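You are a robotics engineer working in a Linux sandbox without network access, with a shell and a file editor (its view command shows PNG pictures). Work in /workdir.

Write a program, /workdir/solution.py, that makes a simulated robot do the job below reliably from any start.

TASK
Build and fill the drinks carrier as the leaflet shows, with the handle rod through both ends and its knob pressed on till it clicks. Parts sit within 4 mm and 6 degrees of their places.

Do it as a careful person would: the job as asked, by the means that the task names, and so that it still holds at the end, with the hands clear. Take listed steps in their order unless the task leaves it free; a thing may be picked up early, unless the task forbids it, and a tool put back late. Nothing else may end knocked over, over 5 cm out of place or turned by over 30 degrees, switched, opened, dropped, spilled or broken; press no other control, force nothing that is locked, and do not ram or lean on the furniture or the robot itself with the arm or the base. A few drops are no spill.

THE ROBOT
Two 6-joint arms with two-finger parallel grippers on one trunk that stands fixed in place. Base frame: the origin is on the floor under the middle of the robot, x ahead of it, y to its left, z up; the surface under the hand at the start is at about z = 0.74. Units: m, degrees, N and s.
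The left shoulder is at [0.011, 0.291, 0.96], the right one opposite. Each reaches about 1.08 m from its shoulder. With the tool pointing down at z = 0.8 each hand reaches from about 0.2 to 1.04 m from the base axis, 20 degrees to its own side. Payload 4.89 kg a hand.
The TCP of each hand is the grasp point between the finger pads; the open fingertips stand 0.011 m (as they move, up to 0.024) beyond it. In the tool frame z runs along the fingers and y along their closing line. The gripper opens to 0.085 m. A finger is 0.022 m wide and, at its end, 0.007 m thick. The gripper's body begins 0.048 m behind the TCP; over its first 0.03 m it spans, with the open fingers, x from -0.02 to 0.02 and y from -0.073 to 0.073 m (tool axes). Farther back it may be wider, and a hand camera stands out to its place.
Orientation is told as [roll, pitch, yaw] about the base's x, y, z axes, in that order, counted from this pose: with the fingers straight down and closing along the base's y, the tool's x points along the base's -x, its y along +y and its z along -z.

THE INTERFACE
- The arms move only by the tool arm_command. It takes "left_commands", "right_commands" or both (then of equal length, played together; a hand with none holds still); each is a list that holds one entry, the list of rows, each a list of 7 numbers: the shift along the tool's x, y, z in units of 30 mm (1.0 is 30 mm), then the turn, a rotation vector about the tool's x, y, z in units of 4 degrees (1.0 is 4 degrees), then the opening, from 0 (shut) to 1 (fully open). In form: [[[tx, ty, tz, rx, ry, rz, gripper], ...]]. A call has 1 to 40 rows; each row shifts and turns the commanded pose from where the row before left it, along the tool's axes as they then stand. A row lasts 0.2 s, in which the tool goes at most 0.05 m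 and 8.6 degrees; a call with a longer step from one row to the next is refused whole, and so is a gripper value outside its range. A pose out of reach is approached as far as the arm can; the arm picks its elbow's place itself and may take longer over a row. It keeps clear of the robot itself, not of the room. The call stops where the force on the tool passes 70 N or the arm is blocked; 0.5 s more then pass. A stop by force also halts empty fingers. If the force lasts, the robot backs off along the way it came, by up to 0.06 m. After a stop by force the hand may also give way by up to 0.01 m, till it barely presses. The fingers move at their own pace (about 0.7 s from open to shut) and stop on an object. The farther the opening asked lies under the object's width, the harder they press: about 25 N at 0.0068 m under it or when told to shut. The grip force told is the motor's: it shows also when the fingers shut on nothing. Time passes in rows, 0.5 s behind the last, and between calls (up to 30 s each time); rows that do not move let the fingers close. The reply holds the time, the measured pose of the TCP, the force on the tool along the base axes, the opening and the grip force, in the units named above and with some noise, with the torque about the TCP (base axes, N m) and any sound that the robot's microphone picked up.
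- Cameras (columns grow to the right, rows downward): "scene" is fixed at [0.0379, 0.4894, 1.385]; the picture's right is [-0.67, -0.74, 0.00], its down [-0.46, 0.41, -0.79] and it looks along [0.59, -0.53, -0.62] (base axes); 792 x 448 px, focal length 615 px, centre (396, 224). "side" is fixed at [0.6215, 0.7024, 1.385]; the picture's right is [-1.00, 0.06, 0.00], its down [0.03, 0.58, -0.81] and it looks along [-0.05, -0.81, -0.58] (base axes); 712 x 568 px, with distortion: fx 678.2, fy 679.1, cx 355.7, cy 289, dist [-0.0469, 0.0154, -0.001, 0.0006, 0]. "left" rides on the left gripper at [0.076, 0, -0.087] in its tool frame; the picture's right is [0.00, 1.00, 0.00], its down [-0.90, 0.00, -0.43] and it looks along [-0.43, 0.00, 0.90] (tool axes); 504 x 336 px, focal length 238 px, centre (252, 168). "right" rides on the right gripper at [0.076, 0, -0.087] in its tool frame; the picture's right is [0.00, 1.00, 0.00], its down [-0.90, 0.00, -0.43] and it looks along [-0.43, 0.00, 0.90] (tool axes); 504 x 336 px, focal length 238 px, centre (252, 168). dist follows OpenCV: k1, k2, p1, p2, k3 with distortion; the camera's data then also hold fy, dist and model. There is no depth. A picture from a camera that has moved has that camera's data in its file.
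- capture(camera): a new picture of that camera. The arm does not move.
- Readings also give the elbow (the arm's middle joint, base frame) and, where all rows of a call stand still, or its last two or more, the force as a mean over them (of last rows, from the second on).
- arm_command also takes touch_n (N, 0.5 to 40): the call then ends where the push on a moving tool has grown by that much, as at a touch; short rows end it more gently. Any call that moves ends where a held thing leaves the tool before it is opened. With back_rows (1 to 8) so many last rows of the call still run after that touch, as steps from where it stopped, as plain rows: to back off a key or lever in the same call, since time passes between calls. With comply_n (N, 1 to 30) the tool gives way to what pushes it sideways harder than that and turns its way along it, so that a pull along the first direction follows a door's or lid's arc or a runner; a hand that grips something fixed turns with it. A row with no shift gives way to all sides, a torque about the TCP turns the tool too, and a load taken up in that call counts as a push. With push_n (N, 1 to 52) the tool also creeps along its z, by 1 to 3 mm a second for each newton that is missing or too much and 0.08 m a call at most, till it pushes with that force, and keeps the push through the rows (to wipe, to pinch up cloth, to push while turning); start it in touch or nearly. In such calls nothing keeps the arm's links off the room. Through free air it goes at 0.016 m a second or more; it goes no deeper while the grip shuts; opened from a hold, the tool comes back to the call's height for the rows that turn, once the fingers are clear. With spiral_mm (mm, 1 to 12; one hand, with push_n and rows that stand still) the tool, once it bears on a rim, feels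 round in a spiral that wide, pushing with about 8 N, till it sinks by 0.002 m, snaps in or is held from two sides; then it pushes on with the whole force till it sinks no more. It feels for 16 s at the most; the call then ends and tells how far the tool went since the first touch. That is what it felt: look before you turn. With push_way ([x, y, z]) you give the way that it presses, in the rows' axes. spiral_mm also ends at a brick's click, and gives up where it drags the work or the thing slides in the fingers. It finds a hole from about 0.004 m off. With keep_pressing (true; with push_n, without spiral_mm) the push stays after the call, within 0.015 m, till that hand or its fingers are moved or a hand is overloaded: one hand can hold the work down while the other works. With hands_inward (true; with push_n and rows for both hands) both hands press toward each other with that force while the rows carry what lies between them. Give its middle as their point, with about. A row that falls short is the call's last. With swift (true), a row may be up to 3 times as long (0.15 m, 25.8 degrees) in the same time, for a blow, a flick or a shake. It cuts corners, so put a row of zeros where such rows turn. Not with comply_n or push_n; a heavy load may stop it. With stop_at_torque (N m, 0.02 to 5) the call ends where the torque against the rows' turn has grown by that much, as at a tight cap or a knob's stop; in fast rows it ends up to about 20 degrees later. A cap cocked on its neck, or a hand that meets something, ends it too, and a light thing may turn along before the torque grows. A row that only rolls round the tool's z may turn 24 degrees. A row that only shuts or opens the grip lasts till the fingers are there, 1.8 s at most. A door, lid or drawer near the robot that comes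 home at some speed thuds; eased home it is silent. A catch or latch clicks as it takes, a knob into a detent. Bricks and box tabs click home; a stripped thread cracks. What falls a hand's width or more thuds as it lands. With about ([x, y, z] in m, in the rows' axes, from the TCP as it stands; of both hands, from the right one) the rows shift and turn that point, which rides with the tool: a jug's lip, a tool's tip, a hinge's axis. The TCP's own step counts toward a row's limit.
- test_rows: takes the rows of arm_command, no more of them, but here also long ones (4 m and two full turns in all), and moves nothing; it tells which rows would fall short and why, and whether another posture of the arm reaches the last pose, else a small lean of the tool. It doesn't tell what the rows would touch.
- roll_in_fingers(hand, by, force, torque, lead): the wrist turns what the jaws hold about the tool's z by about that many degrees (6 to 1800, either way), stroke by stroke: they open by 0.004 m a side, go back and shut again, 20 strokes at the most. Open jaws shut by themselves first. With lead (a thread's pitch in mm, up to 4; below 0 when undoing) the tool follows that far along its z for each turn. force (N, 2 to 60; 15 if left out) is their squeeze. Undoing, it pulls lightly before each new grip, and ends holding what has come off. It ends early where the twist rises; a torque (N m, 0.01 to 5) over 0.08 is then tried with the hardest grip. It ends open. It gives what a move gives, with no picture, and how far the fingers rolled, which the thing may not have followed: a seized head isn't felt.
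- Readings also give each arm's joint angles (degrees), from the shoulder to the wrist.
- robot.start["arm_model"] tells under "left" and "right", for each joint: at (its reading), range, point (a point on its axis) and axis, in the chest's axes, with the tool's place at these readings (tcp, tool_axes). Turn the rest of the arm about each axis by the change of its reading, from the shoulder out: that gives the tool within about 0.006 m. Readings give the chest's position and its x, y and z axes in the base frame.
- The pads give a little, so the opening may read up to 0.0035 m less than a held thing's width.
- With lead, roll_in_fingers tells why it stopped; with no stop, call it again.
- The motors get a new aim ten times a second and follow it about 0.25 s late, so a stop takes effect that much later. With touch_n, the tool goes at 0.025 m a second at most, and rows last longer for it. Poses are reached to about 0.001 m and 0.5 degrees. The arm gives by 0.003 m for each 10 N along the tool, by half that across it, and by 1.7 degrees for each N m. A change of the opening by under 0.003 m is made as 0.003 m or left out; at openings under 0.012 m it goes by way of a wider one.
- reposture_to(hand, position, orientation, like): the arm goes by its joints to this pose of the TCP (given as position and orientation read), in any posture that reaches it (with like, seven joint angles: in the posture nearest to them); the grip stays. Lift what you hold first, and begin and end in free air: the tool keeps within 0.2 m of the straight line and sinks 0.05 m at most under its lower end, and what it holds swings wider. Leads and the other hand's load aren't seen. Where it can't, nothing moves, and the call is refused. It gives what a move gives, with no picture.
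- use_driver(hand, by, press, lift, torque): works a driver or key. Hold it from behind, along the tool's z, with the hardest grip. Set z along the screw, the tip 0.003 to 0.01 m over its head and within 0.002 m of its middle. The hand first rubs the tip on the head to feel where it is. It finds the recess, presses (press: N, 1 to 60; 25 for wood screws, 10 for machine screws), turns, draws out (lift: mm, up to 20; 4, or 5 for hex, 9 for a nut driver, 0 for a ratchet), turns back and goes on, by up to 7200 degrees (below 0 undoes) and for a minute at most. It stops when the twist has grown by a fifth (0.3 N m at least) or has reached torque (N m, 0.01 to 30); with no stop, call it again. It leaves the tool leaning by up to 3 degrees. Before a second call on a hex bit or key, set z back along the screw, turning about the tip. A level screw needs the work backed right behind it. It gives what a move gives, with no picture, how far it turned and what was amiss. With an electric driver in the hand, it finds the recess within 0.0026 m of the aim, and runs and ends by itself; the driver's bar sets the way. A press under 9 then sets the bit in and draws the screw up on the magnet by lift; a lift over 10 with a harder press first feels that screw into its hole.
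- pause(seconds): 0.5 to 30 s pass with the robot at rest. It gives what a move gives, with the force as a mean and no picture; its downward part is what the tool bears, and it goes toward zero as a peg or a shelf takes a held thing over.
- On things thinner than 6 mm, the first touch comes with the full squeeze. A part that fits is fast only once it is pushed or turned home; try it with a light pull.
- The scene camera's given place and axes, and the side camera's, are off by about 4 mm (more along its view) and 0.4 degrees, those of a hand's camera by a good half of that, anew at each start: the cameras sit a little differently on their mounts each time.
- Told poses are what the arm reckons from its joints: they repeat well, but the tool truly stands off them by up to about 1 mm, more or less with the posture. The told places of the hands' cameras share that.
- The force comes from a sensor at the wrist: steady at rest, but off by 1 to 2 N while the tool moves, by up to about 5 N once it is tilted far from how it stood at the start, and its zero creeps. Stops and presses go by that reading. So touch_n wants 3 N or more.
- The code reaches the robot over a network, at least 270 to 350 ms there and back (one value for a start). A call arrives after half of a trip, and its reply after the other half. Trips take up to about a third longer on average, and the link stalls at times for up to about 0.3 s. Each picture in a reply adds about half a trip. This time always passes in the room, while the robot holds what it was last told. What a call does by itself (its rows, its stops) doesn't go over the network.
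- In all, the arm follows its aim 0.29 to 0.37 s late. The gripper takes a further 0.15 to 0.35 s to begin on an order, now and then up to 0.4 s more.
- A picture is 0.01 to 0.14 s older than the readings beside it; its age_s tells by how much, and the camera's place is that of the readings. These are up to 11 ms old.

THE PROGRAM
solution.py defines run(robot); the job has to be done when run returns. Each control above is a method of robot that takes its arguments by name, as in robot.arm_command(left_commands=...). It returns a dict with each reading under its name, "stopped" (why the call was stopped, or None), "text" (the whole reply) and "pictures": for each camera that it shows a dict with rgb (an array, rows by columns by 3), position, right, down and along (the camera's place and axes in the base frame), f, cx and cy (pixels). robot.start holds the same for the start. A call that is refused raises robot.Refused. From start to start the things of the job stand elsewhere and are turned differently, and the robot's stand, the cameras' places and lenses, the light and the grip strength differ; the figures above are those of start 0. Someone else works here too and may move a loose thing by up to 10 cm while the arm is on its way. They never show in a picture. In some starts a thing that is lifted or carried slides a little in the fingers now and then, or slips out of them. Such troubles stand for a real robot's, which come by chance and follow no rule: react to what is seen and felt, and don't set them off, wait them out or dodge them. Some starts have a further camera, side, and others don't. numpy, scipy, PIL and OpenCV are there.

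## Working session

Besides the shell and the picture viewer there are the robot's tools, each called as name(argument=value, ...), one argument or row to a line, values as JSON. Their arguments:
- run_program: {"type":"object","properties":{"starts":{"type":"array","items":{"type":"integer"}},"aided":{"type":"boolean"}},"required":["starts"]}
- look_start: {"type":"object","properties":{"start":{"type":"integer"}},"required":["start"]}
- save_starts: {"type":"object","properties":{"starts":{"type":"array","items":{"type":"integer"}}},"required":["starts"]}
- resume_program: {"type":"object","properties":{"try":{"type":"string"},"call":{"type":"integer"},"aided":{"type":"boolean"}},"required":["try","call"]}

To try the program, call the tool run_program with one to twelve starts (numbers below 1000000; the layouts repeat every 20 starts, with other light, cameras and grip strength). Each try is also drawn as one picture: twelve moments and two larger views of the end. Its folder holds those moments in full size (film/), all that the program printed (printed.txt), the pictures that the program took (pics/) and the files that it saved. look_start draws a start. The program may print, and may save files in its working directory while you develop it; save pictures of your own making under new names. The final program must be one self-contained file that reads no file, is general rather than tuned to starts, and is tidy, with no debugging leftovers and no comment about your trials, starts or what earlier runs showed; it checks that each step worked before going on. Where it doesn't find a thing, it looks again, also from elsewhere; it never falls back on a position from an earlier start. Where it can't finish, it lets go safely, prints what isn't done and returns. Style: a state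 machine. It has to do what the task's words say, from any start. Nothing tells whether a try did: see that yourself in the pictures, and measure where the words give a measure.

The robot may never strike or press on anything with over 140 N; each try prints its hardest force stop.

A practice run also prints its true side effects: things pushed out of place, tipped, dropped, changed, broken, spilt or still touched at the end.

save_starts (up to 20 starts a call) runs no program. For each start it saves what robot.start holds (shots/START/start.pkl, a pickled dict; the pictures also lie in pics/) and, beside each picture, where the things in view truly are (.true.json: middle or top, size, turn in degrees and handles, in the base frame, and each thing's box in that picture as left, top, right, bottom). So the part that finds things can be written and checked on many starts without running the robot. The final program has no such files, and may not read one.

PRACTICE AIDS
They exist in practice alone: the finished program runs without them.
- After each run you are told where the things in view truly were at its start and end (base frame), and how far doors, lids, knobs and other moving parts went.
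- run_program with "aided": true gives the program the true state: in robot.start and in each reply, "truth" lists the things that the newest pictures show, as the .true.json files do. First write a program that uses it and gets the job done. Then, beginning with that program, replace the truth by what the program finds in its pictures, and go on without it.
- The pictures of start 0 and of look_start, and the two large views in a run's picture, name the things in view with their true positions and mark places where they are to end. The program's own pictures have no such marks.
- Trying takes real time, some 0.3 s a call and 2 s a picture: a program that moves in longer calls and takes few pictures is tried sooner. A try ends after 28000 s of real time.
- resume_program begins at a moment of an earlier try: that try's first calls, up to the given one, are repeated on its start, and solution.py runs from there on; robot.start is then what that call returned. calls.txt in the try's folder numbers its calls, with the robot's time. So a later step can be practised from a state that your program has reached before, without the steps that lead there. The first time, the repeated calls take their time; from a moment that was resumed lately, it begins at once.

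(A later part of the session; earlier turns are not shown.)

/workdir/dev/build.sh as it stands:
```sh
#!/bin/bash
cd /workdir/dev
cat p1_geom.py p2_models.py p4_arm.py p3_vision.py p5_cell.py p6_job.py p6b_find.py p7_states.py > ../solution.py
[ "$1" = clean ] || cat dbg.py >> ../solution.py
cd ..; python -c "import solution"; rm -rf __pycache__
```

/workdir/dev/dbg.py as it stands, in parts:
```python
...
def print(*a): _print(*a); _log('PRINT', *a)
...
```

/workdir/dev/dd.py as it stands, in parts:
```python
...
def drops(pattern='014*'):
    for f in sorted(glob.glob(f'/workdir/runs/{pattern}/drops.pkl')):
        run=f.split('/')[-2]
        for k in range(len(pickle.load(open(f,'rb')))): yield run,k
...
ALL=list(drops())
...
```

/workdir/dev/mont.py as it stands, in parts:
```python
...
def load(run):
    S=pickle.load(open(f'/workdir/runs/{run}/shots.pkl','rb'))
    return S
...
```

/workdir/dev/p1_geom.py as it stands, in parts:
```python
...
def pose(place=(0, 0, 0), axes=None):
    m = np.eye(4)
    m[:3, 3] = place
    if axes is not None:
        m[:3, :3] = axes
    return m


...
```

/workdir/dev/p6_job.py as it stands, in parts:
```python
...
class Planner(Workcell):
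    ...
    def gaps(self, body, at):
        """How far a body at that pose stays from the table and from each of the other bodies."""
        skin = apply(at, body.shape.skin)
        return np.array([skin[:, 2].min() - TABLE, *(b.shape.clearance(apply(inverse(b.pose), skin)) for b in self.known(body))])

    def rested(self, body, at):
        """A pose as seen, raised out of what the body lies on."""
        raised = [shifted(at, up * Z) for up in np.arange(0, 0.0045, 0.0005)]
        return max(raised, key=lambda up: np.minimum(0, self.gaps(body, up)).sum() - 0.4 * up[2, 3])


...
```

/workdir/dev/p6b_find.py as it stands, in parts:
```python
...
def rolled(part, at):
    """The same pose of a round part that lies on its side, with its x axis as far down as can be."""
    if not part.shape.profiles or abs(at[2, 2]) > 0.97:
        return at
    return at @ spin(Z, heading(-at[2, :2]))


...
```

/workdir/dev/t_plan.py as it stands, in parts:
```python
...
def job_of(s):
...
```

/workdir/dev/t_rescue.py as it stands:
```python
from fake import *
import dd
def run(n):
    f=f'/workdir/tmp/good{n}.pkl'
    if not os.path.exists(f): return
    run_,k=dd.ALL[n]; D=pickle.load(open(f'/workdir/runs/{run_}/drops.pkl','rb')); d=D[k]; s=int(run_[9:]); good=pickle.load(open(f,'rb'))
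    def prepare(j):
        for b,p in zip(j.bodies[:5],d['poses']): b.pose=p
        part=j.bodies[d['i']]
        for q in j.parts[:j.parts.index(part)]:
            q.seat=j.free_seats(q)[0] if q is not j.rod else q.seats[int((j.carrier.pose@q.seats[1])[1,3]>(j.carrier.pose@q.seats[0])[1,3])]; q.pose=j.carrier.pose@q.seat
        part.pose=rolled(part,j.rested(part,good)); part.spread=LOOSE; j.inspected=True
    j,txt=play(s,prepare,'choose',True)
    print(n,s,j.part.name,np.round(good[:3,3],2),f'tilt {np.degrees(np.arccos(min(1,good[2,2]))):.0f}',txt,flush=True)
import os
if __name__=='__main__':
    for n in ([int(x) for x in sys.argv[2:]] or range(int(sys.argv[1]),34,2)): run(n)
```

```bash
cd /workdir/dev; cat f20.sh par.sh ev.sh dbg.py inject.sh; cat fake.py | head -80
```

```text
#!/bin/bash
export OMP_NUM_THREADS=1 OPENBLAS_NUM_THREADS=1
(python ${1:-fake.py} 0 1 2 3 4 5 6 7 8 9 > ../tmp/f1.txt 2>&1 &  python ${1:-fake.py} 10 11 12 13 14 15 16 17 18 19 > ../tmp/f2.txt 2>&1; wait); cat ../tmp/f1.txt ../tmp/f2.txt | uniq | cut -c1-220
#!/bin/bash
export OMP_NUM_THREADS=1 OPENBLAS_NUM_THREADS=1
(python $1 0 > ../tmp/f1.txt 2>&1 &  python $1 1 > ../tmp/f2.txt 2>&1; wait); cat ../tmp/f1.txt ../tmp/f2.txt | sort -s -n -k1,1 | cut -c1-${2:-220}
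#!/bin/bash
# ev.sh RUNPREFIX: troubles and end of each try
for d in $(ls -d /workdir/runs/$1_* | sort -V); do echo "== $(basename $d) $(tail -1 $d/calls.txt)"; grep -h "PRINT\|heard\|noroute\|TEST\|left the tool" $d/log.txt | cut -c1-${2:-150}; done


# ================================================================ DEBUG (development only)
import pickle, time, os, sys
np.set_printoptions(precision=1, suppress=True, linewidth=200)
_RESUME = None
_INJECT = None
_D = dict(n=0, calls=0, truth=None, fit=None, t=0, last={}, k=0, states={})
def _mm(v): return np.round(np.asarray(v) * 1000, 1)
_LOG = open('log.txt', 'w', buffering=1)
_print = print
def print(*a): _print(*a); _log('PRINT', *a)
def _log(*a): _print(f"[{_D['calls']} {_D['t']:.0f}s]", *a, file=_LOG)
class _Robot:
    def __init__(s, r): s.r = r; s.start = r.start; s.Refused = r.Refused; s.seen(r.start)
    def seen(s, reply):
        if reply.get('truth'):
            _D['truth'] = reply['truth']
            for t in reply['truth']:
                old = _D['last'].setdefault(t['name'], [])
                key = (*t['centre'], t['tilt'])
                if old and not any(np.abs(np.subtract(o, key)[:3]).max() < .0015 and abs(o[3] - key[3]) < 2 for o in old):
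                    _log('      truth', t['name'], t['centre'], 'yaw', t['yaw'], 'tilt', t['tilt']); old.append(key)
                elif not old: old.append(key)
    def inject(s, k):
        j = _D.get('job'); arm = j and j.arm
        if not _INJECT or not arm or not arm.held or arm.name + '_commands' not in k or j.stage is not None or sys._getframe(4).f_code.co_name not in ('move', 'travel'): return k
        part = arm.held; rng = np.random.default_rng()
        if not hasattr(part, '_left'):
            part._left = rng.choice([rng.integers(2, 6), rng.integers(6, 10), rng.integers(10, 24)]) if rng.random() < _INJECT.get(part.name.split()[-1], 0) else 1e9
        rows = k[arm.name + '_commands'][0]
        if part._left >= len(rows): part._left -= len(rows); return k
        n = int(part._left); part._left = 1e9; o = min(1, (j.hold.width + .012) / FULL_GAP); still = [0] * 6
        s.r.arm_command(**{arm.name + '_commands': [(rows[:max(0, n - 2)] + [r[:6] + [o] for r in rows[max(0, n - 2):n + 1]] + [still + [o]] * 2)[:40]]}); _D['calls'] += 1
        _log('PRINT INJECTED', part.name, n); s.stop = arm
        return {arm.name + '_commands': [[still + [0]]]}
    def __getattr__(s, name):
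        f = getattr(s.r, name)
        def call(**k):
            k = s.inject(k) if name == 'arm_command' else k
            reply = f(**k); _D['calls'] += 1; _D['t'] = reply.get('time', _D['t']); s.seen(reply)
            if s.__dict__.pop('stop', None): reply = {**reply, 'stopped': 'injected'}
            if name == 'test_rows' and 'every row is in reach' not in reply['text']: _log('TEST', reply['text'][:300])
            if name == 'arm_command':
                h = 'left' if 'left_commands' in k else 'right'
                extra = [l for l in reply['text'].splitlines() if not l.startswith(('left_', 'right_', 'time', 'chest')) and 'joints allow' not in l]
                if reply['stopped'] or extra:
                    _log('  move', h, {a: b for a, b in k.items() if 'commands' not in a}, 'F', reply[h + '_ft_force'], 'gap', reply[h + '_finger_gap'], ' | '.join(extra).split('; the commanded')[0][:260])
            return reply
        return call
def _vdump(v):
    return dict(rgb=cv2.imencode('.png', v.rgb)[1], told=v.told, arm=v.arm.name, mount=v.arm.mount, focal=v.arm.focal, centre=v.arm.centre, tool=v.tool, tools=v._tools)
def _vinit(self, picture, arm, arms, _f=View.__init__):
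    _f(self, picture, arm, arms); self._tools = {a.name: (a.pose, a.gap) for a in arms}
View.__init__ = _vinit
def _vid(v):
    if not hasattr(v, '_id'):
        v._id = _D['n']; _D['n'] += 1; pickle.dump(_vdump(v), open(f'v{v._id:03d}.pkl', 'wb'))
    return v._id
def _err(body, at):
    ts = [t for t in (_D['truth'] or []) if t['name'].endswith(body.name)]
    if not ts: return '', None
    c = body.centre(at); t = min(ts, key=lambda t: np.linalg.norm(c - t['centre']))
    return f"err {_mm(c - t['centre'])} tilt {np.degrees(np.arccos(min(1, at[2, 2]))):.1f}/{t['tilt']}", t
def _report(job, tag, guess, f, views):
    body = guess.body; d = difference(guess.frame, f.pose @ inverse(guess.pose) @ guess.frame); txt, t = _err(body, f.pose)
    _log(f"  {tag}#{_D['k']} {body.name} v{[_vid(v) for v in views]} {f.support:.2f}/{f.count} moved {_mm(d[:3])} {np.degrees(d[3:])}", txt)
    pickle.dump(dict(i=job.bodies.index(body), guess=guess[1:], found=f.pose, views=[_vid(v) for v in views], truth=t,
                     poses=[b.pose for b in job.bodies]), open(f"f{_D['k']:03d}.pkl", 'wb')); _D['k'] += 1
def _track(guess, views, bodies, _f=track):
    f = _f(guess, views, bodies)
    if sys._getframe(1).f_code.co_name == 'locate': _report(_D['job'], 'fit', guess, f, views)
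    return f
track = _track
def _wrap(cls, name, before=None, after=None):
    f = getattr(cls, name)
    def g(self, *a, **k):
        if before: before(self, *a, **k)
        r = None
        try:
            r = f(self, *a, **k); return r
        finally:
            if after: after(self, r, *a, **k)
    g.__name__ = name
    setattr(cls, name, g)
def _plan(s, r, part, *a):
    if r:
        t = part.pose @ r.grip.tool
        _log('  plan', r.arm.name, 'grasp', _mm(r.grip.tool[:3, 3]), np.degrees(r.arm.lean_and_yaw(t)), 'room', _mm(s.clearance(r.arm, t, r.grip.opening, [part])))
_wrap(Job, 'plan_pick', after=_plan)
def _cands(s, r, part, views, *a):
    for f in (r or [])[:3]: _report(s, 'cand', about(part, LOOSE, f.pose), f, views)
    if not r: _log('  no candidates', [_vid(v) for v in views])
_wrap(Job, 'candidates', after=_cands)
def _looked(s, r):
    if s.part.pose is not None and s.arm.held:
        d = difference(s.part.before(s.carrier.pose @ s.seat, s.part.stops[s.stage]), s.part.pose); e = difference(s.arm.pose @ inverse(s.hold.tool), s.part.pose)
        _log('  look', _mm(d[:3]), np.degrees(d[3:]), 'joint', _mm(e[:3]), np.degrees(e[3:]))
_wrap(Job, 'look', after=_looked)
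def _felt(s, r, arm, goal, *a, **k):
    d = difference(goal, arm.pose); _log('  feel', arm.name, 'off', _mm(d[:3]), np.round(np.degrees(d[3:]), 2), 'stopped' if r else '')
_wrap(Job, 'feel', after=_felt)
_wrap(Job, 'measure', after=lambda s, r, p, v: _log('  measure', p.name, _mm(p.error)))
_wrap(Job, 'calibrate', after=lambda s, r: _log('  cal', [(_mm(difference(np.eye(4), a.mount)[:3]), _mm(a.tool_offset)) for a in s.arms]))
_wrap(Job, 'retreat', before=lambda s: _log('JAM', s.part.name, 'short', _mm(s.shortfall()), 'F', s.arm.force))
def _noroute(s, r, arm, goal, alone=False):
    if r is None and sys._getframe(2).f_code.co_name == 'travel' and alone:
        up = lambda t: shifted(t, Z * (1.15 - t[2, 3])); stops = [arm.aim, up(arm.aim), up(goal), goal]; gap = max(arm.gap, arm.opening)
        _log('  noroute', arm.name, [[(int(1000 * s.spacing(arm, t)), int(1000 * s.clearance(arm, t, gap)), int(arm.posture(t)[1])) for t in arm.line(a, b, .08, 30)] for a, b in zip(stops, stops[1:])])
_wrap(Job, 'route', after=_noroute)
def _enc(j, v):
    if isinstance(v, Body): return ('B', j.bodies.index(v))
    if isinstance(v, Arm): return ('A', j.arms.index(v))
    if isinstance(v, Grip): return ('P', [_enc(j, x) for x in v])
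    if v is STANDING: return ('S', 0)
    return ('V', list(v) if isinstance(v, list) else v)
def _dec(j, e): return j.bodies[e[1]] if e[0] == 'B' else j.arms[e[1]] if e[0] == 'A' else Grip(*[_dec(j, x) for x in e[1]]) if e[0] == 'P' else STANDING if e[0] == 'S' else e[1]
def _state(j, n):
    _D['job'] = j
    if n not in ('choose', 'advance'): _log(n.upper(), j.part.name if j.part else '', j.stage if n == 'align' else j.arm.name if n == 'carry' else '', f'cpu {time.process_time():.0f}')
    keep = lambda o, ks: {k: _enc(j, getattr(o, k)) for k in ks.split() if hasattr(o, k)}
    _D['states'].setdefault(_D['calls'], dict(state=n, job=keep(j, 'part arm hold seat stage calibrated inspected far_side troubles snags jams'), bodies=[keep(b, 'pose last spread seat error searches picks reseats places missed') for b in j.bodies],
                                              arms=[keep(a, 'mount tool_offset camera_offset held grip aim opening reading gap') for a in j.arms]))
    pickle.dump(_D['states'], open('states.pkl', 'wb'))
for _n in 'survey calibrate choose seek fetch grasp carry align advance insert retreat back_rod press release verify recover hand_over drag inspect put_down finish give_up'.split():
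    _wrap(Job, _n, before=lambda s, n=_n: _state(s, n))
_run = run
def run(robot):
    r = _Robot(robot)
    if _RESUME:
        S = _RESUME_DATA; r.start = S['start']; _D['calls'] = _RESUME[1]
        def survey(j, _f=Job.survey):
            Job.survey = _f
            for o, d in [(j, S['job'])] + list(zip(j.bodies, S['bodies'])) + list(zip(j.arms, S['arms'])):
                for k, e in d.items(): setattr(o, k, _dec(j, e))
            return getattr(j, _RESUME[2] or S['state'])
        Job.survey = survey
    st = {k: v for k, v in r.start.items() if k not in ('pictures', 'truth')}
    st['pictures'] = {k: {**p, 'rgb': np.zeros(p['rgb'].shape, np.uint8)} for k, p in r.start['pictures'].items()}
    pickle.dump(st, open('start.pkl', 'wb'))
    try: _run(r)
    except Exception:
        import traceback; _print('CRASH'); _log('PRINT CRASH', traceback.format_exc())
#!/bin/bash
# inject.sh "dict(divider=1,bottle=.5,rod=1,knob=1)"
cd /workdir/dev; ./build.sh; rm -f ../log.txt; sed -i "s/^_INJECT = None/_INJECT = $1; MOST_TROUBLES = 60/" ../solution.py
# kinematic stand-in: runs the job's motion planning with perfect vision
import sys,time; sys.path.insert(0,'/workdir/dev')
from t_plan import *
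class Fake:
    def __init__(s,j,start): s.j=j; s.start=start; s.rows=0; s.calls=0; s.worst=1
    def capture(s,camera): return {'pictures':{camera:None}}
    def test_rows(s,**k): return {'text':'every row is in reach'}
    def arm_command(s,**k):
        out={'stopped':None,'text':'snap'}; s.calls+=1
        for a in s.j.arms:
            T=a.reading; gap=a.gap
            rows=k.get(a.name+'_commands')
            if rows:
                T=shifted(a.aim,-a.tool_offset); s.rows+=len(rows[0])
                for r in rows[0]:
                    assert np.linalg.norm(r[:3])*.03<=.05 and np.linalg.norm(r[3:6])*4<=8.6 and 0<=r[6]<=1,r
                    T=T@twist(np.array(r[:6])*([.03]*3+[ROW_TURN]*3)); gap=r[6]*.085
                    if not a.posture(T)[3]: print('   OUT OF REACH',a.name,sys._getframe(3).f_code.co_name)
                if gap==0:
                    p=s.j.part; near=p is not None and p.pose is not None and True
                    gap=a.gap if a.held else s.width(a,T) if near else 0
            out.update({a.name+'_position':T[:3,3],a.name+'_orientation':Rotation.from_matrix(T[:3,:3]@DOWN).as_euler('xyz',True),a.name+'_finger_gap':gap,a.name+'_ft_force':[0,0,0]})
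        return out
    def width(s,a,T):
        p=s.j.part; q=apply(inverse(T)@p.pose,p.shape.skin); q=q[(np.abs(q[:,0])<.011)&(q[:,2]<.0225)&(q[:,2]>-.015)&(np.abs(q[:,1])<.045)]
        fr=sys._getframe(4); w=fr.f_locals['grip'].width if fr.f_code.co_name=='take' else 0
        return w if len(q) else 0
def _snap(self,arm): return Sight(arm,{a:a.pose for a in self.arms})
Workcell.snap=_snap
import base; base.track=lambda g,*a,**k: Fit(g.pose,.9,100); base.fit=lambda gs,*a,**k: [Fit(g.pose,.9,100) for g in gs]
def play(s,prepare=None,first='calibrate',quiet=False):
    j=job_of(s); j.robot=Fake(j,j.robot.start); j.far_side=j.leaflet.pose[0,3]+.2; j.calibrated=True
    for a in j.arms: a.aim=a.reading=tool_pose((.45,.2*a.side,1.2),0,-5)
    if prepare: prepare(j)
    global View
    if first=='calibrate': first='choose'
    st=getattr(j,first); t0=time.process_time(); txt=''
    try:
        while st:
            n=st.__name__; st=st()
            if n=='grasp' and st!=j.drag: txt+=f' {j.part.name[:4]}:{j.arm.name[0]}'
            if n=='hand_over': txt+=f'>{j.arm.name[0]}'
            if st==j.drag:
                p=j.plan_drag(j.part); txt+=f' DRAG {p and (p[0].name,p[2])}'
                if not p: break
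                j.part.pose=shifted(j.part.pose,p[2]); st=j.choose
            if n=='put_down': txt+=' PUTDOWN'; break
            if n=='release' and quiet: break
    except Trouble as e: txt+=f' TROUBLE in {n} {j.part and j.part.name}: {e}'
    return j,f'{txt} rows {j.robot.rows} calls {j.robot.calls} cpu {time.process_time()-t0:.0f}'
if __name__=='__main__':
    for s in map(int,sys.argv[1:]): print(s,play(s)[1],flush=True)
def why(j,arm,goal):
    up=lambda t: shifted(t,Z*max(0,1.1-t[2,3])); stops=[arm.aim,up(arm.aim),up(goal),goal]
    print(arm.name,arm.aim[:3,3],goal[:3,3],np.degrees(arm.lean_and_yaw(goal)),'other',j.other(arm).pose[:3,3],[[(int(1000*j.spacing(arm,t)),int(1000*j.clearance(arm,t,arm.gap)),int(arm.posture(t)[1])) for t in [a]+arm.line(a,b,.08,50)] for a,b in zip(stops,stops[1:])])
```

```bash
cd /workdir/dev; ./build.sh; rm -f ../log.txt; (./f20.sh > ../tmp/f20_out.txt 2>&1; ./par.sh t_rescue.py > ../tmp/resc_out.txt 2>&1); cat ../tmp/f20_out.txt; cat ../tmp/resc_out.txt
```

```text
Still running in the background as job /tmp/bash_jobs.1000/18388e6ecd04 (pid 7132).
```

```bash
cd /workdir; cat tmp/f20_out.txt; cat tmp/f1.txt tmp/f2.txt | cut -c1-200
```

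```text
The carrier is built and filled.
0  shor:r long:l zobo:l zobo:l kunu:r kunu:r hand:l end :r rows 1982 calls 185 cpu 100
The carrier is built and filled.
1  shor:r long:l zobo:l zobo:l kunu:r kunu:r hand:l end :r rows 2053 calls 191 cpu 100
The carrier is built and filled.
2  shor:r long:l zobo:l zobo:l kunu:r kunu:r hand:l end :r rows 2174 calls 191 cpu 90
The carrier is built and filled.
3  shor:r long:l zobo:l zobo:l kunu:r kunu:r hand:l end :r rows 1971 calls 187 cpu 95
The carrier is built and filled.
4  shor:r long:l zobo:l zobo:l kunu:r kunu:r hand:l end :l rows 2134 calls 191 cpu 87
The carrier is built and filled.
5  shor:r long:l zobo:l zobo:l kunu:r kunu:r hand:l end :r rows 2104 calls 188 cpu 95
The carrier is built and filled.
6  shor:r long:l zobo:l zobo:l kunu:r kunu:r hand:l end :r rows 1863 calls 181 cpu 96
The carrier is built and filled.
7  shor:r long:l zobo:l zobo:l kunu:r kunu:r hand:l end :r rows 1999 calls 188 cpu 98
The carrier is built and filled.
8  shor:r long:l zobo:l zobo:l kunu:r kunu:r hand:l end :r rows 2078 calls 193 cpu 97
The carrier is built and filled.
9  shor:r long:l zobo:l zobo:l kunu:r kunu:r hand:l end :r rows 1947 calls 189 cpu 101
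The carrier is built and filled.
10  shor:r long:l zobo:l zobo:l kunu:r kunu:r hand:l end :r rows 2014 calls 192 cpu 105
The carrier is built and filled.
11  shor:l long:l zobo:l zobo:l kunu:r kunu:r hand:l end :r rows 1906 calls 183 cpu 96
The carrier is built and filled.
12  shor:l long:l zobo:l zobo:l kunu:l kunu:r hand:l end :r rows 2035 calls 185 cpu 98
The carrier is built and filled.
13  shor:r long:l zobo:l zobo:l kunu:r kunu:r hand:l end :r rows 1964 calls 189 cpu 98
The carrier is built and filled.
14  shor:r long:l zobo:l zobo:l kunu:l kunu:r hand:l end :r rows 1969 calls 182 cpu 94
The carrier is built and filled.
15  shor:r long:l zobo:l zobo:l kunu:r kunu:r hand:l end :r rows 2036 calls 189 cpu 96
The carrier is built and filled.
16  shor:r long:l zobo:l zobo:l kunu:r kunu:r hand:l end :r rows 1993 calls 187 cpu 103
The carrier is built and filled.
17  shor:r long:l zobo:l zobo:l kunu:r kunu:r hand:l end :r rows 1910 calls 185 cpu 93
The carrier is built and filled.
18  shor:r long:l zobo:l zobo:l kunu:r kunu:r hand:l end :r rows 2019 calls 186 cpu 94
The carrier is built and filled.
19  shor:r long:l zobo:l zobo:l kunu:r kunu:r hand:l end :r rows 1840 calls 180 cpu 92
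0 1 zobo bottle [0.52 0.17 0.74] tilt 1  zobo:l rows 236 calls 21 cpu 8
2 1 kunu bottle [ 0.53 -0.14  0.78] tilt 91  kunu:r>l rows 267 calls 30 cpu 8
4 1 handle rod [0.43 0.41 0.76] tilt 92  hand:l rows 250 calls 25 cpu 13
6 13 zobo bottle [0.5  0.27 0.75] tilt 0  DRAG None rows 50 calls 2 cpu 7
8 13 kunu bottle [ 0.5  -0.23  0.78] tilt 91  DRAG ('right', array([0.  , 0.04, 0.  ])) kunu:r>l rows 315 calls 34 cpu 22
10 13 end knob [ 0.46 -0.16  0.77] tilt 89  end :r rows 208 calls 24 cpu 19
12 16 long divider [0.63 0.2  0.74] tilt 90  long:l>r rows 399 calls 33 cpu 10
14 16 zobo bottle [0.48 0.31 0.75] tilt 1  zobo:l rows 184 calls 20 cpu 6
16 16 kunu bottle [ 0.46 -0.21  0.78] tilt 91  kunu:r>l rows 401 calls 34 cpu 8
18 16 end knob [ 0.34 -0.27  0.77] tilt 1  end :r>l rows 302 calls 35 cpu 12
20 7 long divider [0.56 0.3  0.78] tilt 42  DRAG ('left', array([-0.  ,  0.04,  0.  ])) long:l>r rows 350 calls 34 cpu 16
22 7 zobo bottle [0.43 0.05 0.77] tilt 71  DRAG ('left', array([-0.02,  0.08,  0.  ])) zobo:l>r rows 316 calls 35 cpu 31
24 7 kunu bottle [ 0.45 -0.2   0.75] tilt 0  kunu:r rows 205 calls 21 cpu 7
28 8 long divider [0.55 0.12 0.74] tilt 90  DRAG ('left', array([0.04, 0.  , 0.  ])) long:l>r rows 315 calls 34 cpu 14
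30 8 zobo bottle [0.46 0.24 0.78] tilt 91  zobo:l>r rows 285 calls 31 cpu 7
32 8 kunu bottle [ 0.49 -0.2   0.75] tilt 0  kunu:r rows 217 calls 22 cpu 7
1 1 zobo bottle [0.52 0.17 0.74] tilt 1  zobo:l rows 235 calls 21 cpu 8
3 1 kunu bottle [ 0.46 -0.24  0.75] tilt 0  kunu:r rows 216 calls 21 cpu 7
5 1 end knob [ 0.51 -0.08  0.76] tilt 2  DRAG ('right', array([-0.06, -0.  ,  0.  ])) end :r>l rows 358 calls 38 cpu 19
7 13 zobo bottle [0.52 0.39 0.75] tilt 0  zobo:l rows 250 calls 21 cpu 6
9 13 handle rod [0.43 0.33 0.76] tilt 98  hand:l rows 305 calls 26 cpu 9
11 16 short divider [ 0.55 -0.25  0.78] tilt 1  shor:r rows 230 calls 19 cpu 6
15 16 kunu bottle [ 0.28 -0.02  0.77] tilt 89  kunu:l>r rows 324 calls 31 cpu 9
17 16 handle rod [0.61 0.24 0.76] tilt 92  hand:l rows 233 calls 24 cpu 17
19 7 short divider [ 0.61 -0.03  0.74] tilt 89  shor:r>l rows 296 calls 28 cpu 8
21 7 zobo bottle [0.43 0.05 0.77] tilt 71  DRAG ('right', array([ 0.03, -0.05,  0.  ])) zobo:r rows 255 calls 23 cpu 14
23 7 kunu bottle [ 0.45 -0.2   0.75] tilt 0  kunu:r rows 208 calls 21 cpu 7
25 7 handle rod [0.37 0.36 0.77] tilt 90  hand:l rows 233 calls 23 cpu 23
27 8 short divider [ 0.58 -0.17  0.78] tilt 0  shor:r rows 343 calls 22 cpu 8
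29 8 zobo bottle [0.46 0.24 0.78] tilt 91  DRAG ('left', array([-0.02,  0.03,  0.  ])) zobo:l>r rows 309 calls 33 cpu 19
31 8 kunu bottle [ 0.51 -0.33  0.78] tilt 91  kunu:r>l rows 268 calls 31 cpu 11
33 8 end knob [ 0.53 -0.19  0.76] tilt 93  end :r rows 227 calls 24 cpu 34
```

```bash
cd /workdir/dev; cat t_rescue.py t_plan.py t_case.py; cat base.py | head -30
```

```text
from fake import *
import dd
def run(n):
    f=f'/workdir/tmp/good{n}.pkl'
    if not os.path.exists(f): return
    run_,k=dd.ALL[n]; D=pickle.load(open(f'/workdir/runs/{run_}/drops.pkl','rb')); d=D[k]; s=int(run_[9:]); good=pickle.load(open(f,'rb'))
    def prepare(j):
        for b,p in zip(j.bodies[:5],d['poses']): b.pose=p
        part=j.bodies[d['i']]
        for q in j.parts[:j.parts.index(part)]:
            q.seat=j.free_seats(q)[0] if q is not j.rod else q.seats[int((j.carrier.pose@q.seats[1])[1,3]>(j.carrier.pose@q.seats[0])[1,3])]; q.pose=j.carrier.pose@q.seat
        part.pose=rolled(part,j.rested(part,good)); part.spread=LOOSE; j.inspected=True
    j,txt=play(s,prepare,'choose',True)
    print(n,s,j.part.name,np.round(good[:3,3],2),f'tilt {np.degrees(np.arccos(min(1,good[2,2]))):.0f}',txt,flush=True)
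import os
if __name__=='__main__':
    for n in ([int(x) for x in sys.argv[2:]] or range(int(sys.argv[1]),34,2)): run(n)
from base import *
class R: pass
def job_of(s):
    r=R(); r.start=pickle.load(open(f'/workdir/shots/{s}/start.pkl','rb')); j=Job(r)
    S=load(f'00{5 if s<10 else 6}_start{s}'); T={}
    for x in S:
        for t in x['reply']['truth']: T.setdefault(t['name'],{})[tuple(t['centre'])]=t
    T={k:list(v.values()) for k,v in T.items()}
    up=lambda t,dy,z=TABLE: upright(*t['centre'][:2],z,t['yaw']+dy)
    j.carrier.pose=up(T['drinks carrier'][0],0); j.leaflet.pose=up(T['carrier leaflet'][0],90)@pose((-.0965,0,0))
    j.handle_board.pose=up(T['handle board'][0],90); j.knob_board.pose=up(T['knob board'][0],90)
    j.short.pose=up(T['short divider'][0],0,.7785); j.long.pose=up(T['long divider'][0],0,.7785)
    for b,t in zip(j.bottles,T['zobo bottle']+T['kunu bottle']): b.pose=up(t,0,.7485)
    j.rod.pose=j.handle_board.pose @ lying(-0.1, 0.078, 0.031, -90); j.knob.pose=j.knob_board.pose @ lying(-0.1, 0.041, 0.031, 90)
    return j
if __name__=='__main__':
  for s in map(int,sys.argv[1:]):
    j=job_of(s); txt=''; t0=time.time()
    for p in j.parts:
        try: pl=j.make_plan(p,j.arms)
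        except Trouble as e: txt+=f' | {e}'; p.seat=p.seats[0]; p.pose=j.carrier.pose@p.seat; continue
        a=pl.arm; t=p.pose@pl.grasp; r1=min(j.clearance(a,shifted(t,Z*u),g,[p]) for u in(0,.02,.05) for g in(p.opening,p.width))
        G=min((tt@pl.grasp for tt in p.turns),key=lambda g:min(np.abs(g-gg).max() for gg,_ in p.grips))
        at=j.carrier.pose@pl.seat; r2=min(j.clearance(a,x@G,p.opening,[p]) for x in [at]+[p.before(at,e) for e in p.entry])
        lean=np.degrees(np.arccos(min(1,-(at@G)[2,2])))
        if p not in j.bottles or min(r1,r2)<.008: txt+=f' | {p.name[:5]} {a.name[0]} {r1*1000:.0f}/{r2*1000:.0f} o{G[0,3]*1000:.0f} l{lean:.0f}'
        p.seat=pl.seat; p.pose=at
    print(s,txt,f'{time.time()-t0:.0f}s')
# t_case.py RUN FIT: plans from the poses of a logged fit
from fake import *
import off
run,k=sys.argv[1],int(sys.argv[2]); d=pickle.load(open(f'/workdir/runs/{run}/f{k:03d}.pkl','rb'))
def prepare(j):
    for b,p in zip(j.bodies,d['poses']): b.pose=p
    part=j.bodies[d['i']]
    for q in j.parts[:j.parts.index(part)]: q.seat=inverse(j.carrier.pose)@q.pose
    part.pose=rolled(part,j.rested(part,d['found'])); part.spread=LOOSE; j.inspected=True
print(play(int(run.split('start')[1])%20,prepare,'choose',True)[1])
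import sys,time,json; sys.path.insert(0,'/workdir/dev')
for _f in ('p1_geom','p2_models','p4_arm','p3_vision','p5_cell','p6_job','p6b_find','p7_states'): exec(compile(open(f'/workdir/dev/{_f}.py').read(),_f,'exec'))
from mont import *
np.set_printoptions(precision=3,suppress=True,linewidth=200)
def setup(s):
    S=load(f'00{5 if s<10 else 6}_start{s}'); st=pickle.load(open(f'/workdir/shots/{s}/start.pkl','rb'))
    arms={h:Arm(h,st) for h in('left','right')}; V=[]
    for x in S:
        for h in arms: arms[h].reading=x['tools'][h]
        V.append(View(pic(x),arms[x['cam']],list(arms.values())))
    T={}
    for x in S:
        for t in x['reply']['truth']: T.setdefault(t['name'],{})[tuple(t['centre'])]=t
    return arms,V,{k:list(v.values()) for k,v in T.items()}
def draw(v,items,others=(),scale=1.0,gamma=.75):
    im=cv2.resize((255*(v.rgb/255.)**gamma).astype(np.uint8),None,fx=scale,fy=scale,interpolation=cv2.INTER_CUBIC)
    for body,at in items:
        P,uv,n=v.edges_of(body,at,others)
        if not len(P): continue
        off,w=v.match(uv,n,1.5)
        for p,ww,o in zip(uv,w,off): cv2.circle(im,tuple(np.round(((p+.5)*scale-.5)*16).astype(int).tolist()),12,(0,0,255) if ww>.2 and abs(o)<1 else (255,0,255),-1,cv2.LINE_AA,4)
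    return im
```

```bash
cd /workdir/dev; cat > t_x.py <<'E'
from fake import *
import dd
n=6
run_,k=dd.ALL[n]; D=pickle.load(open(f'/workdir/runs/{run_}/drops.pkl','rb')); d=D[k]; s=int(run_[9:]); good=pickle.load(open(f'/workdir/tmp/good{n}.pkl','rb'))
j=job_of(s)
for b,p in zip(j.bodies[:5],d['poses']): b.pose=p
part=j.bodies[d['i']]
part.pose=rolled(part,j.rested(part,good))
print(part.pose[:3,3],[ (b.name,b.pose[:3,3]) for b in j.bottles], j.gaps(part,part.pose))
E
python t_x.py
```

```text
[0.5  0.27 0.75] [('zobo bottle', array([0.5 , 0.27, 0.75])), ('zobo bottle', array([0.5 , 0.27, 0.75])), ('kunu bottle', array([ 0.56, -0.16,  0.75])), ('kunu bottle', array([ 0.51, -0.25,  0.75]))] [ 0.01  0.06  0.06  0.06 -0.    0.06  0.06  0.06 -0.    0.06  0.06  0.03  0.06]
```

```bash
cd /workdir/dev; for f in p1_geom p2_models p4_arm p3_vision p5_cell p6_job p6b_find p7_states; do awk -v f=$f 'length>120 {print f":"NR":"length": "$0}' $f.py; done; python -m pyflakes ../solution.py 2>&1 | head; cat ed.py
```

```text
p1_geom:81:121:     angle, shift = Rotation.from_matrix(new[:3, :3] @ old[:3, :3].T).as_rotvec(degrees=True) @ normal, (new - old)[:3, 3]
p1_geom:211:127:             shown = np.flatnonzero(~self.hides(eye, points, -0.0004) & (np.abs((tangents * unit(eye - points)).sum(1)) < 0.93))
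p4_arm:49:122:         ahead, lateral = np.array([np.cos(bearing), np.sin(bearing), 0]), np.array([-np.sin(bearing), np.cos(bearing), 0])
p4_arm:90:126:         return [[*map(float, d[:3] / ROW_SHIFT), *map(float, d[3:] / ROW_TURN), float(np.clip(self.opening / FULL_GAP, 0, 1))]
p3_vision:124:123:         merit = (inner > g[:, :-2]) * (inner >= g[:, 2:]) * inner / (inner + 8) * np.exp(-0.5 * (steps[1:-1] / reach) ** 2)
p3_vision:151:128:             h, s, v = cv2.split(cv2.cvtColor(cv2.GaussianBlur(self.rgb, (0, 0), 1).astype(np.float32) / 255, cv2.COLOR_RGB2HSV))
p3_vision:199:123:             u, v = (q[:, k] / np.maximum(q[:, 2], 1e-3) * self.arm.focal + float(self.arm.centre[k] + 0.5) for k in (0, 1))
p3_vision:291:124:             step = np.linalg.solve(rows.T @ (rows * w[:, None]) + np.diag(stiffness), rows.T @ (w * misses) - stiffness * x)
p3_vision:304:129:     return [Fit(at, support[owners == i].sum() / max(1, (owners == i).sum()), (owners == i).sum()) for i, at in enumerate(poses)]
p3_vision:313:122:     return max((view.colour(body.colour) * view.clear)[view.lookup(apply(at, body.shape.marks))].mean() for view in views)
p5_cell:79:126:                 reply = self.robot.arm_command(**{f"{a.name}_commands": [a.rows(way)] for a, way in piece.items()}, **options)
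p5_cell:146:125:             if all(self.clearance(arm, at, arm.gap) > least and (alone or self.spacing(arm, at) > room) for at in way[::-1]):
p5_cell:235:133:         tools += [tool for distance in (0.22, 0.29, 0.38) for yaw in range(-180, 180, 30) for pitch in (-55, -40, -20, 0, 20, 40, 58)
p5_cell:238:132:             ranked = sorted(range(1, len(tools)), key=lambda k: doubt(gathered + gain(k)) * (1 + apart(arm.aim, tools[k])[1] / 600))
p6_job:49:130:     holds = [Grip(tool_pose((-offset, 0, height), 0, pitch), *faces, 0.15 * i) for i, (offset, height, pitch) in enumerate(holds)]
p6_job:50:137:     rescues = [Grip(spin(X, 90) @ tool_pose((x, 0, 0.0167 + 0.00012 * abs(pitch)), yaw, pitch), DIVIDER_HEIGHT, 0.069, 0.02 * abs(pitch))
p6_job:51:137:                for x in np.outer((-1, 1), (0.02, 0.035, 0.05, half - 0.005)).flat for yaw in (0, 180) for pitch in (0, -20, 20, -40, 40)]
p6_job:53:132:                 for side, top, xs in ((0, 0.032, (-0.045, 0.045)), (180, 0.032, (-0.04, 0.04)), (90, half, (0,)), (-90, half, (0,)))
p6_job:60:131:     holds = [Grip(tool_pose((0, 0, BOTTLE_HEIGHT - 0.008), 0, pitch) @ pose(-0.0095 * Z), 2 * CAP_RADIUS, 0.046, 0.06 * abs(pitch))
p6_job:70:123:     holds = [Grip(across(-0.014, above, yaw, pitch), 2 * KNOB_RADIUS, 0.042, 0.001 * yaw + 30 * above + 0.005 * abs(pitch))
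p6_job:76:131:                 [Stop(SHAFT + PEG + 0.02, 0, 0.005), Stop(SHAFT + 0.004, 0, 0.0015), Stop(0.05, 0, 0.002), Stop(0.014, 0, 0.0015)])
p6_job:81:134:     holds = [Grip(across(-0.0125, 0, yaw, pitch) @ pose(-(0.019 + 0.00003 * abs(pitch)) * Z), *sides, 0.002 * yaw + 0.03 * abs(pitch))
p6_job:84:128:     return Part("end knob", knob_shape(), "dark wood", rolls(15), [np.eye(3), turn(X, 180), turn(Y, 90)], holds, rescues, [], Z,
p6_job:107:124:         self.bottles = [bottle("zobo bottle", "red", 1) for _ in "ab"] + [bottle("kunu bottle", "yellow", -1) for _ in "ab"]
p6_job:146:121:         if not any(all(self.spacing(arm, tool, rest) > 0.025 for tool in tools) for rest in self.rests(self.other(arm))):
p6_job:164:128:         for cost, k in sorted((self.awkwardness(arm, self.carrier.pose @ seat @ grip.tool), k) for k, seat in enumerate(seats)):
p6_job:214:126:             grips = [g for g in grips if -0.45 < g.tool[:3, 2] @ given.grip.tool[:3, 2] < 0.55 and hands_clear(given.grip, g)]
p6_job:219:128:                 level = Rotation.align_vectors([-Z], [unit(share * grip.tool[:3, 2] + (1 - share) * given.grip.tool[:3, 2])])[0]
p6_job:223:134:                     options.append((cost + (at @ given.grip.tool)[1, 2] * giver.side + (at @ grip.tool)[1, 2] * taker.side, at, grip))
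p6_job:235:125:         length = start[:3, :3] @ np.diag(np.ptp(part.shape.landmarks, axis=0))[np.ptp(part.shape.landmarks, axis=0).argmax()]
p6_job:240:126:             spot[2] = skin[np.linalg.norm((skin - spot)[:, :2], axis=1) < 0.012, 2].max(initial=spot[2]) + 0.0002 * abs(pitch)
p6_job:247:123:             steps = np.outer(np.arange(0.01, distance + 0.016, 0.01), turn(Z, angle) @ unit(length * [1, 1, 0] + 1e-6 * X))
p6_job:265:129:         return np.array([skin[:, 2].min() - TABLE, *(b.shape.clearance(apply(inverse(b.pose), skin)) for b in self.known(body))])
p6b_find:21:123:     places = spot + random.normal(size=(count, 3)) * random.choice(scatters, (count, 1)) - axes @ part.shape.bounds.mean(0)
p6b_find:67:126:                 free.sort(key=lambda tool: max(unit(apply(tool, CAMERA[:3, 3]) - spot) @ line for line in taken) + tool[2, 3])
p6b_find:87:125:         return -0.0065 < self.gaps(body, at).min() < 0.006 and all(discrepancy(body, at, twin.pose) > 0.03 for twin in twins)
p6b_find:118:127:             if body.pose is None or any(arm.held is body for arm in self.arms) or body in self.parts and body.seat is not None:
p6b_find:136:137:                                    + 20 * max(rest[2] @ a.pose[2, :3] for rest in part.rests) for a, b in ((first, over), (over, first)))
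p6b_find:147:141:             if self.credible(part, found, views) and all(np.linalg.norm(part.centre(found.pose) - part.centre(k.pose)) > 0.03 for k in kept):
p7_states:45:124:         views = self.observe(self.other(arm), [self.held_guess(), about(self.carrier, STANDING)], [self.snap(arm)], besides)
p7_states:65:122:             self.fingers(arm, self.hold.opening if arm.gap < self.hold.opening - 0.004 else min(FULL_GAP, arm.gap + 0.01))
p7_states:97:135:         areas = {self.handle_board: ((0.5, 0.25), 0.22, 0.24, TABLE, 0, 30), self.knob_board: ((0.5, -0.25), 0.22, 0.24, TABLE, 0, 30),
p7_states:130:123:             at = fit([about(self.carrier, slack(10, 10, 1, 0.1, 0.1, 5), at)], views, self.known(), calibrate=True)[0].pose
p7_states:134:121:             supports = [fit([about(self.carrier, POSTURE_SLACK, at)], [view], self.known())[0].support for view in views]
p7_states:187:125:         near = [b for b in self.furniture + self.parts if np.linalg.norm(b.middle - part.middle) < 0.2 and not self.panorama]
p7_states:394:141:         tools = [tool for tool in tools if self.awkwardness(arm, tool) < np.inf and self.clearance(arm, tool, self.hold.opening, [part]) > 0]
python3.13: No module named pyflakes
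def sub(f,a,b,n=1):
    f='/workdir/dev/'+f; s=open(f).read(); assert s.count(a)>=1,(f,a); assert n==0 or s.count(a)==1,('many',a); open(f,'w').write(s.replace(a,b))
```

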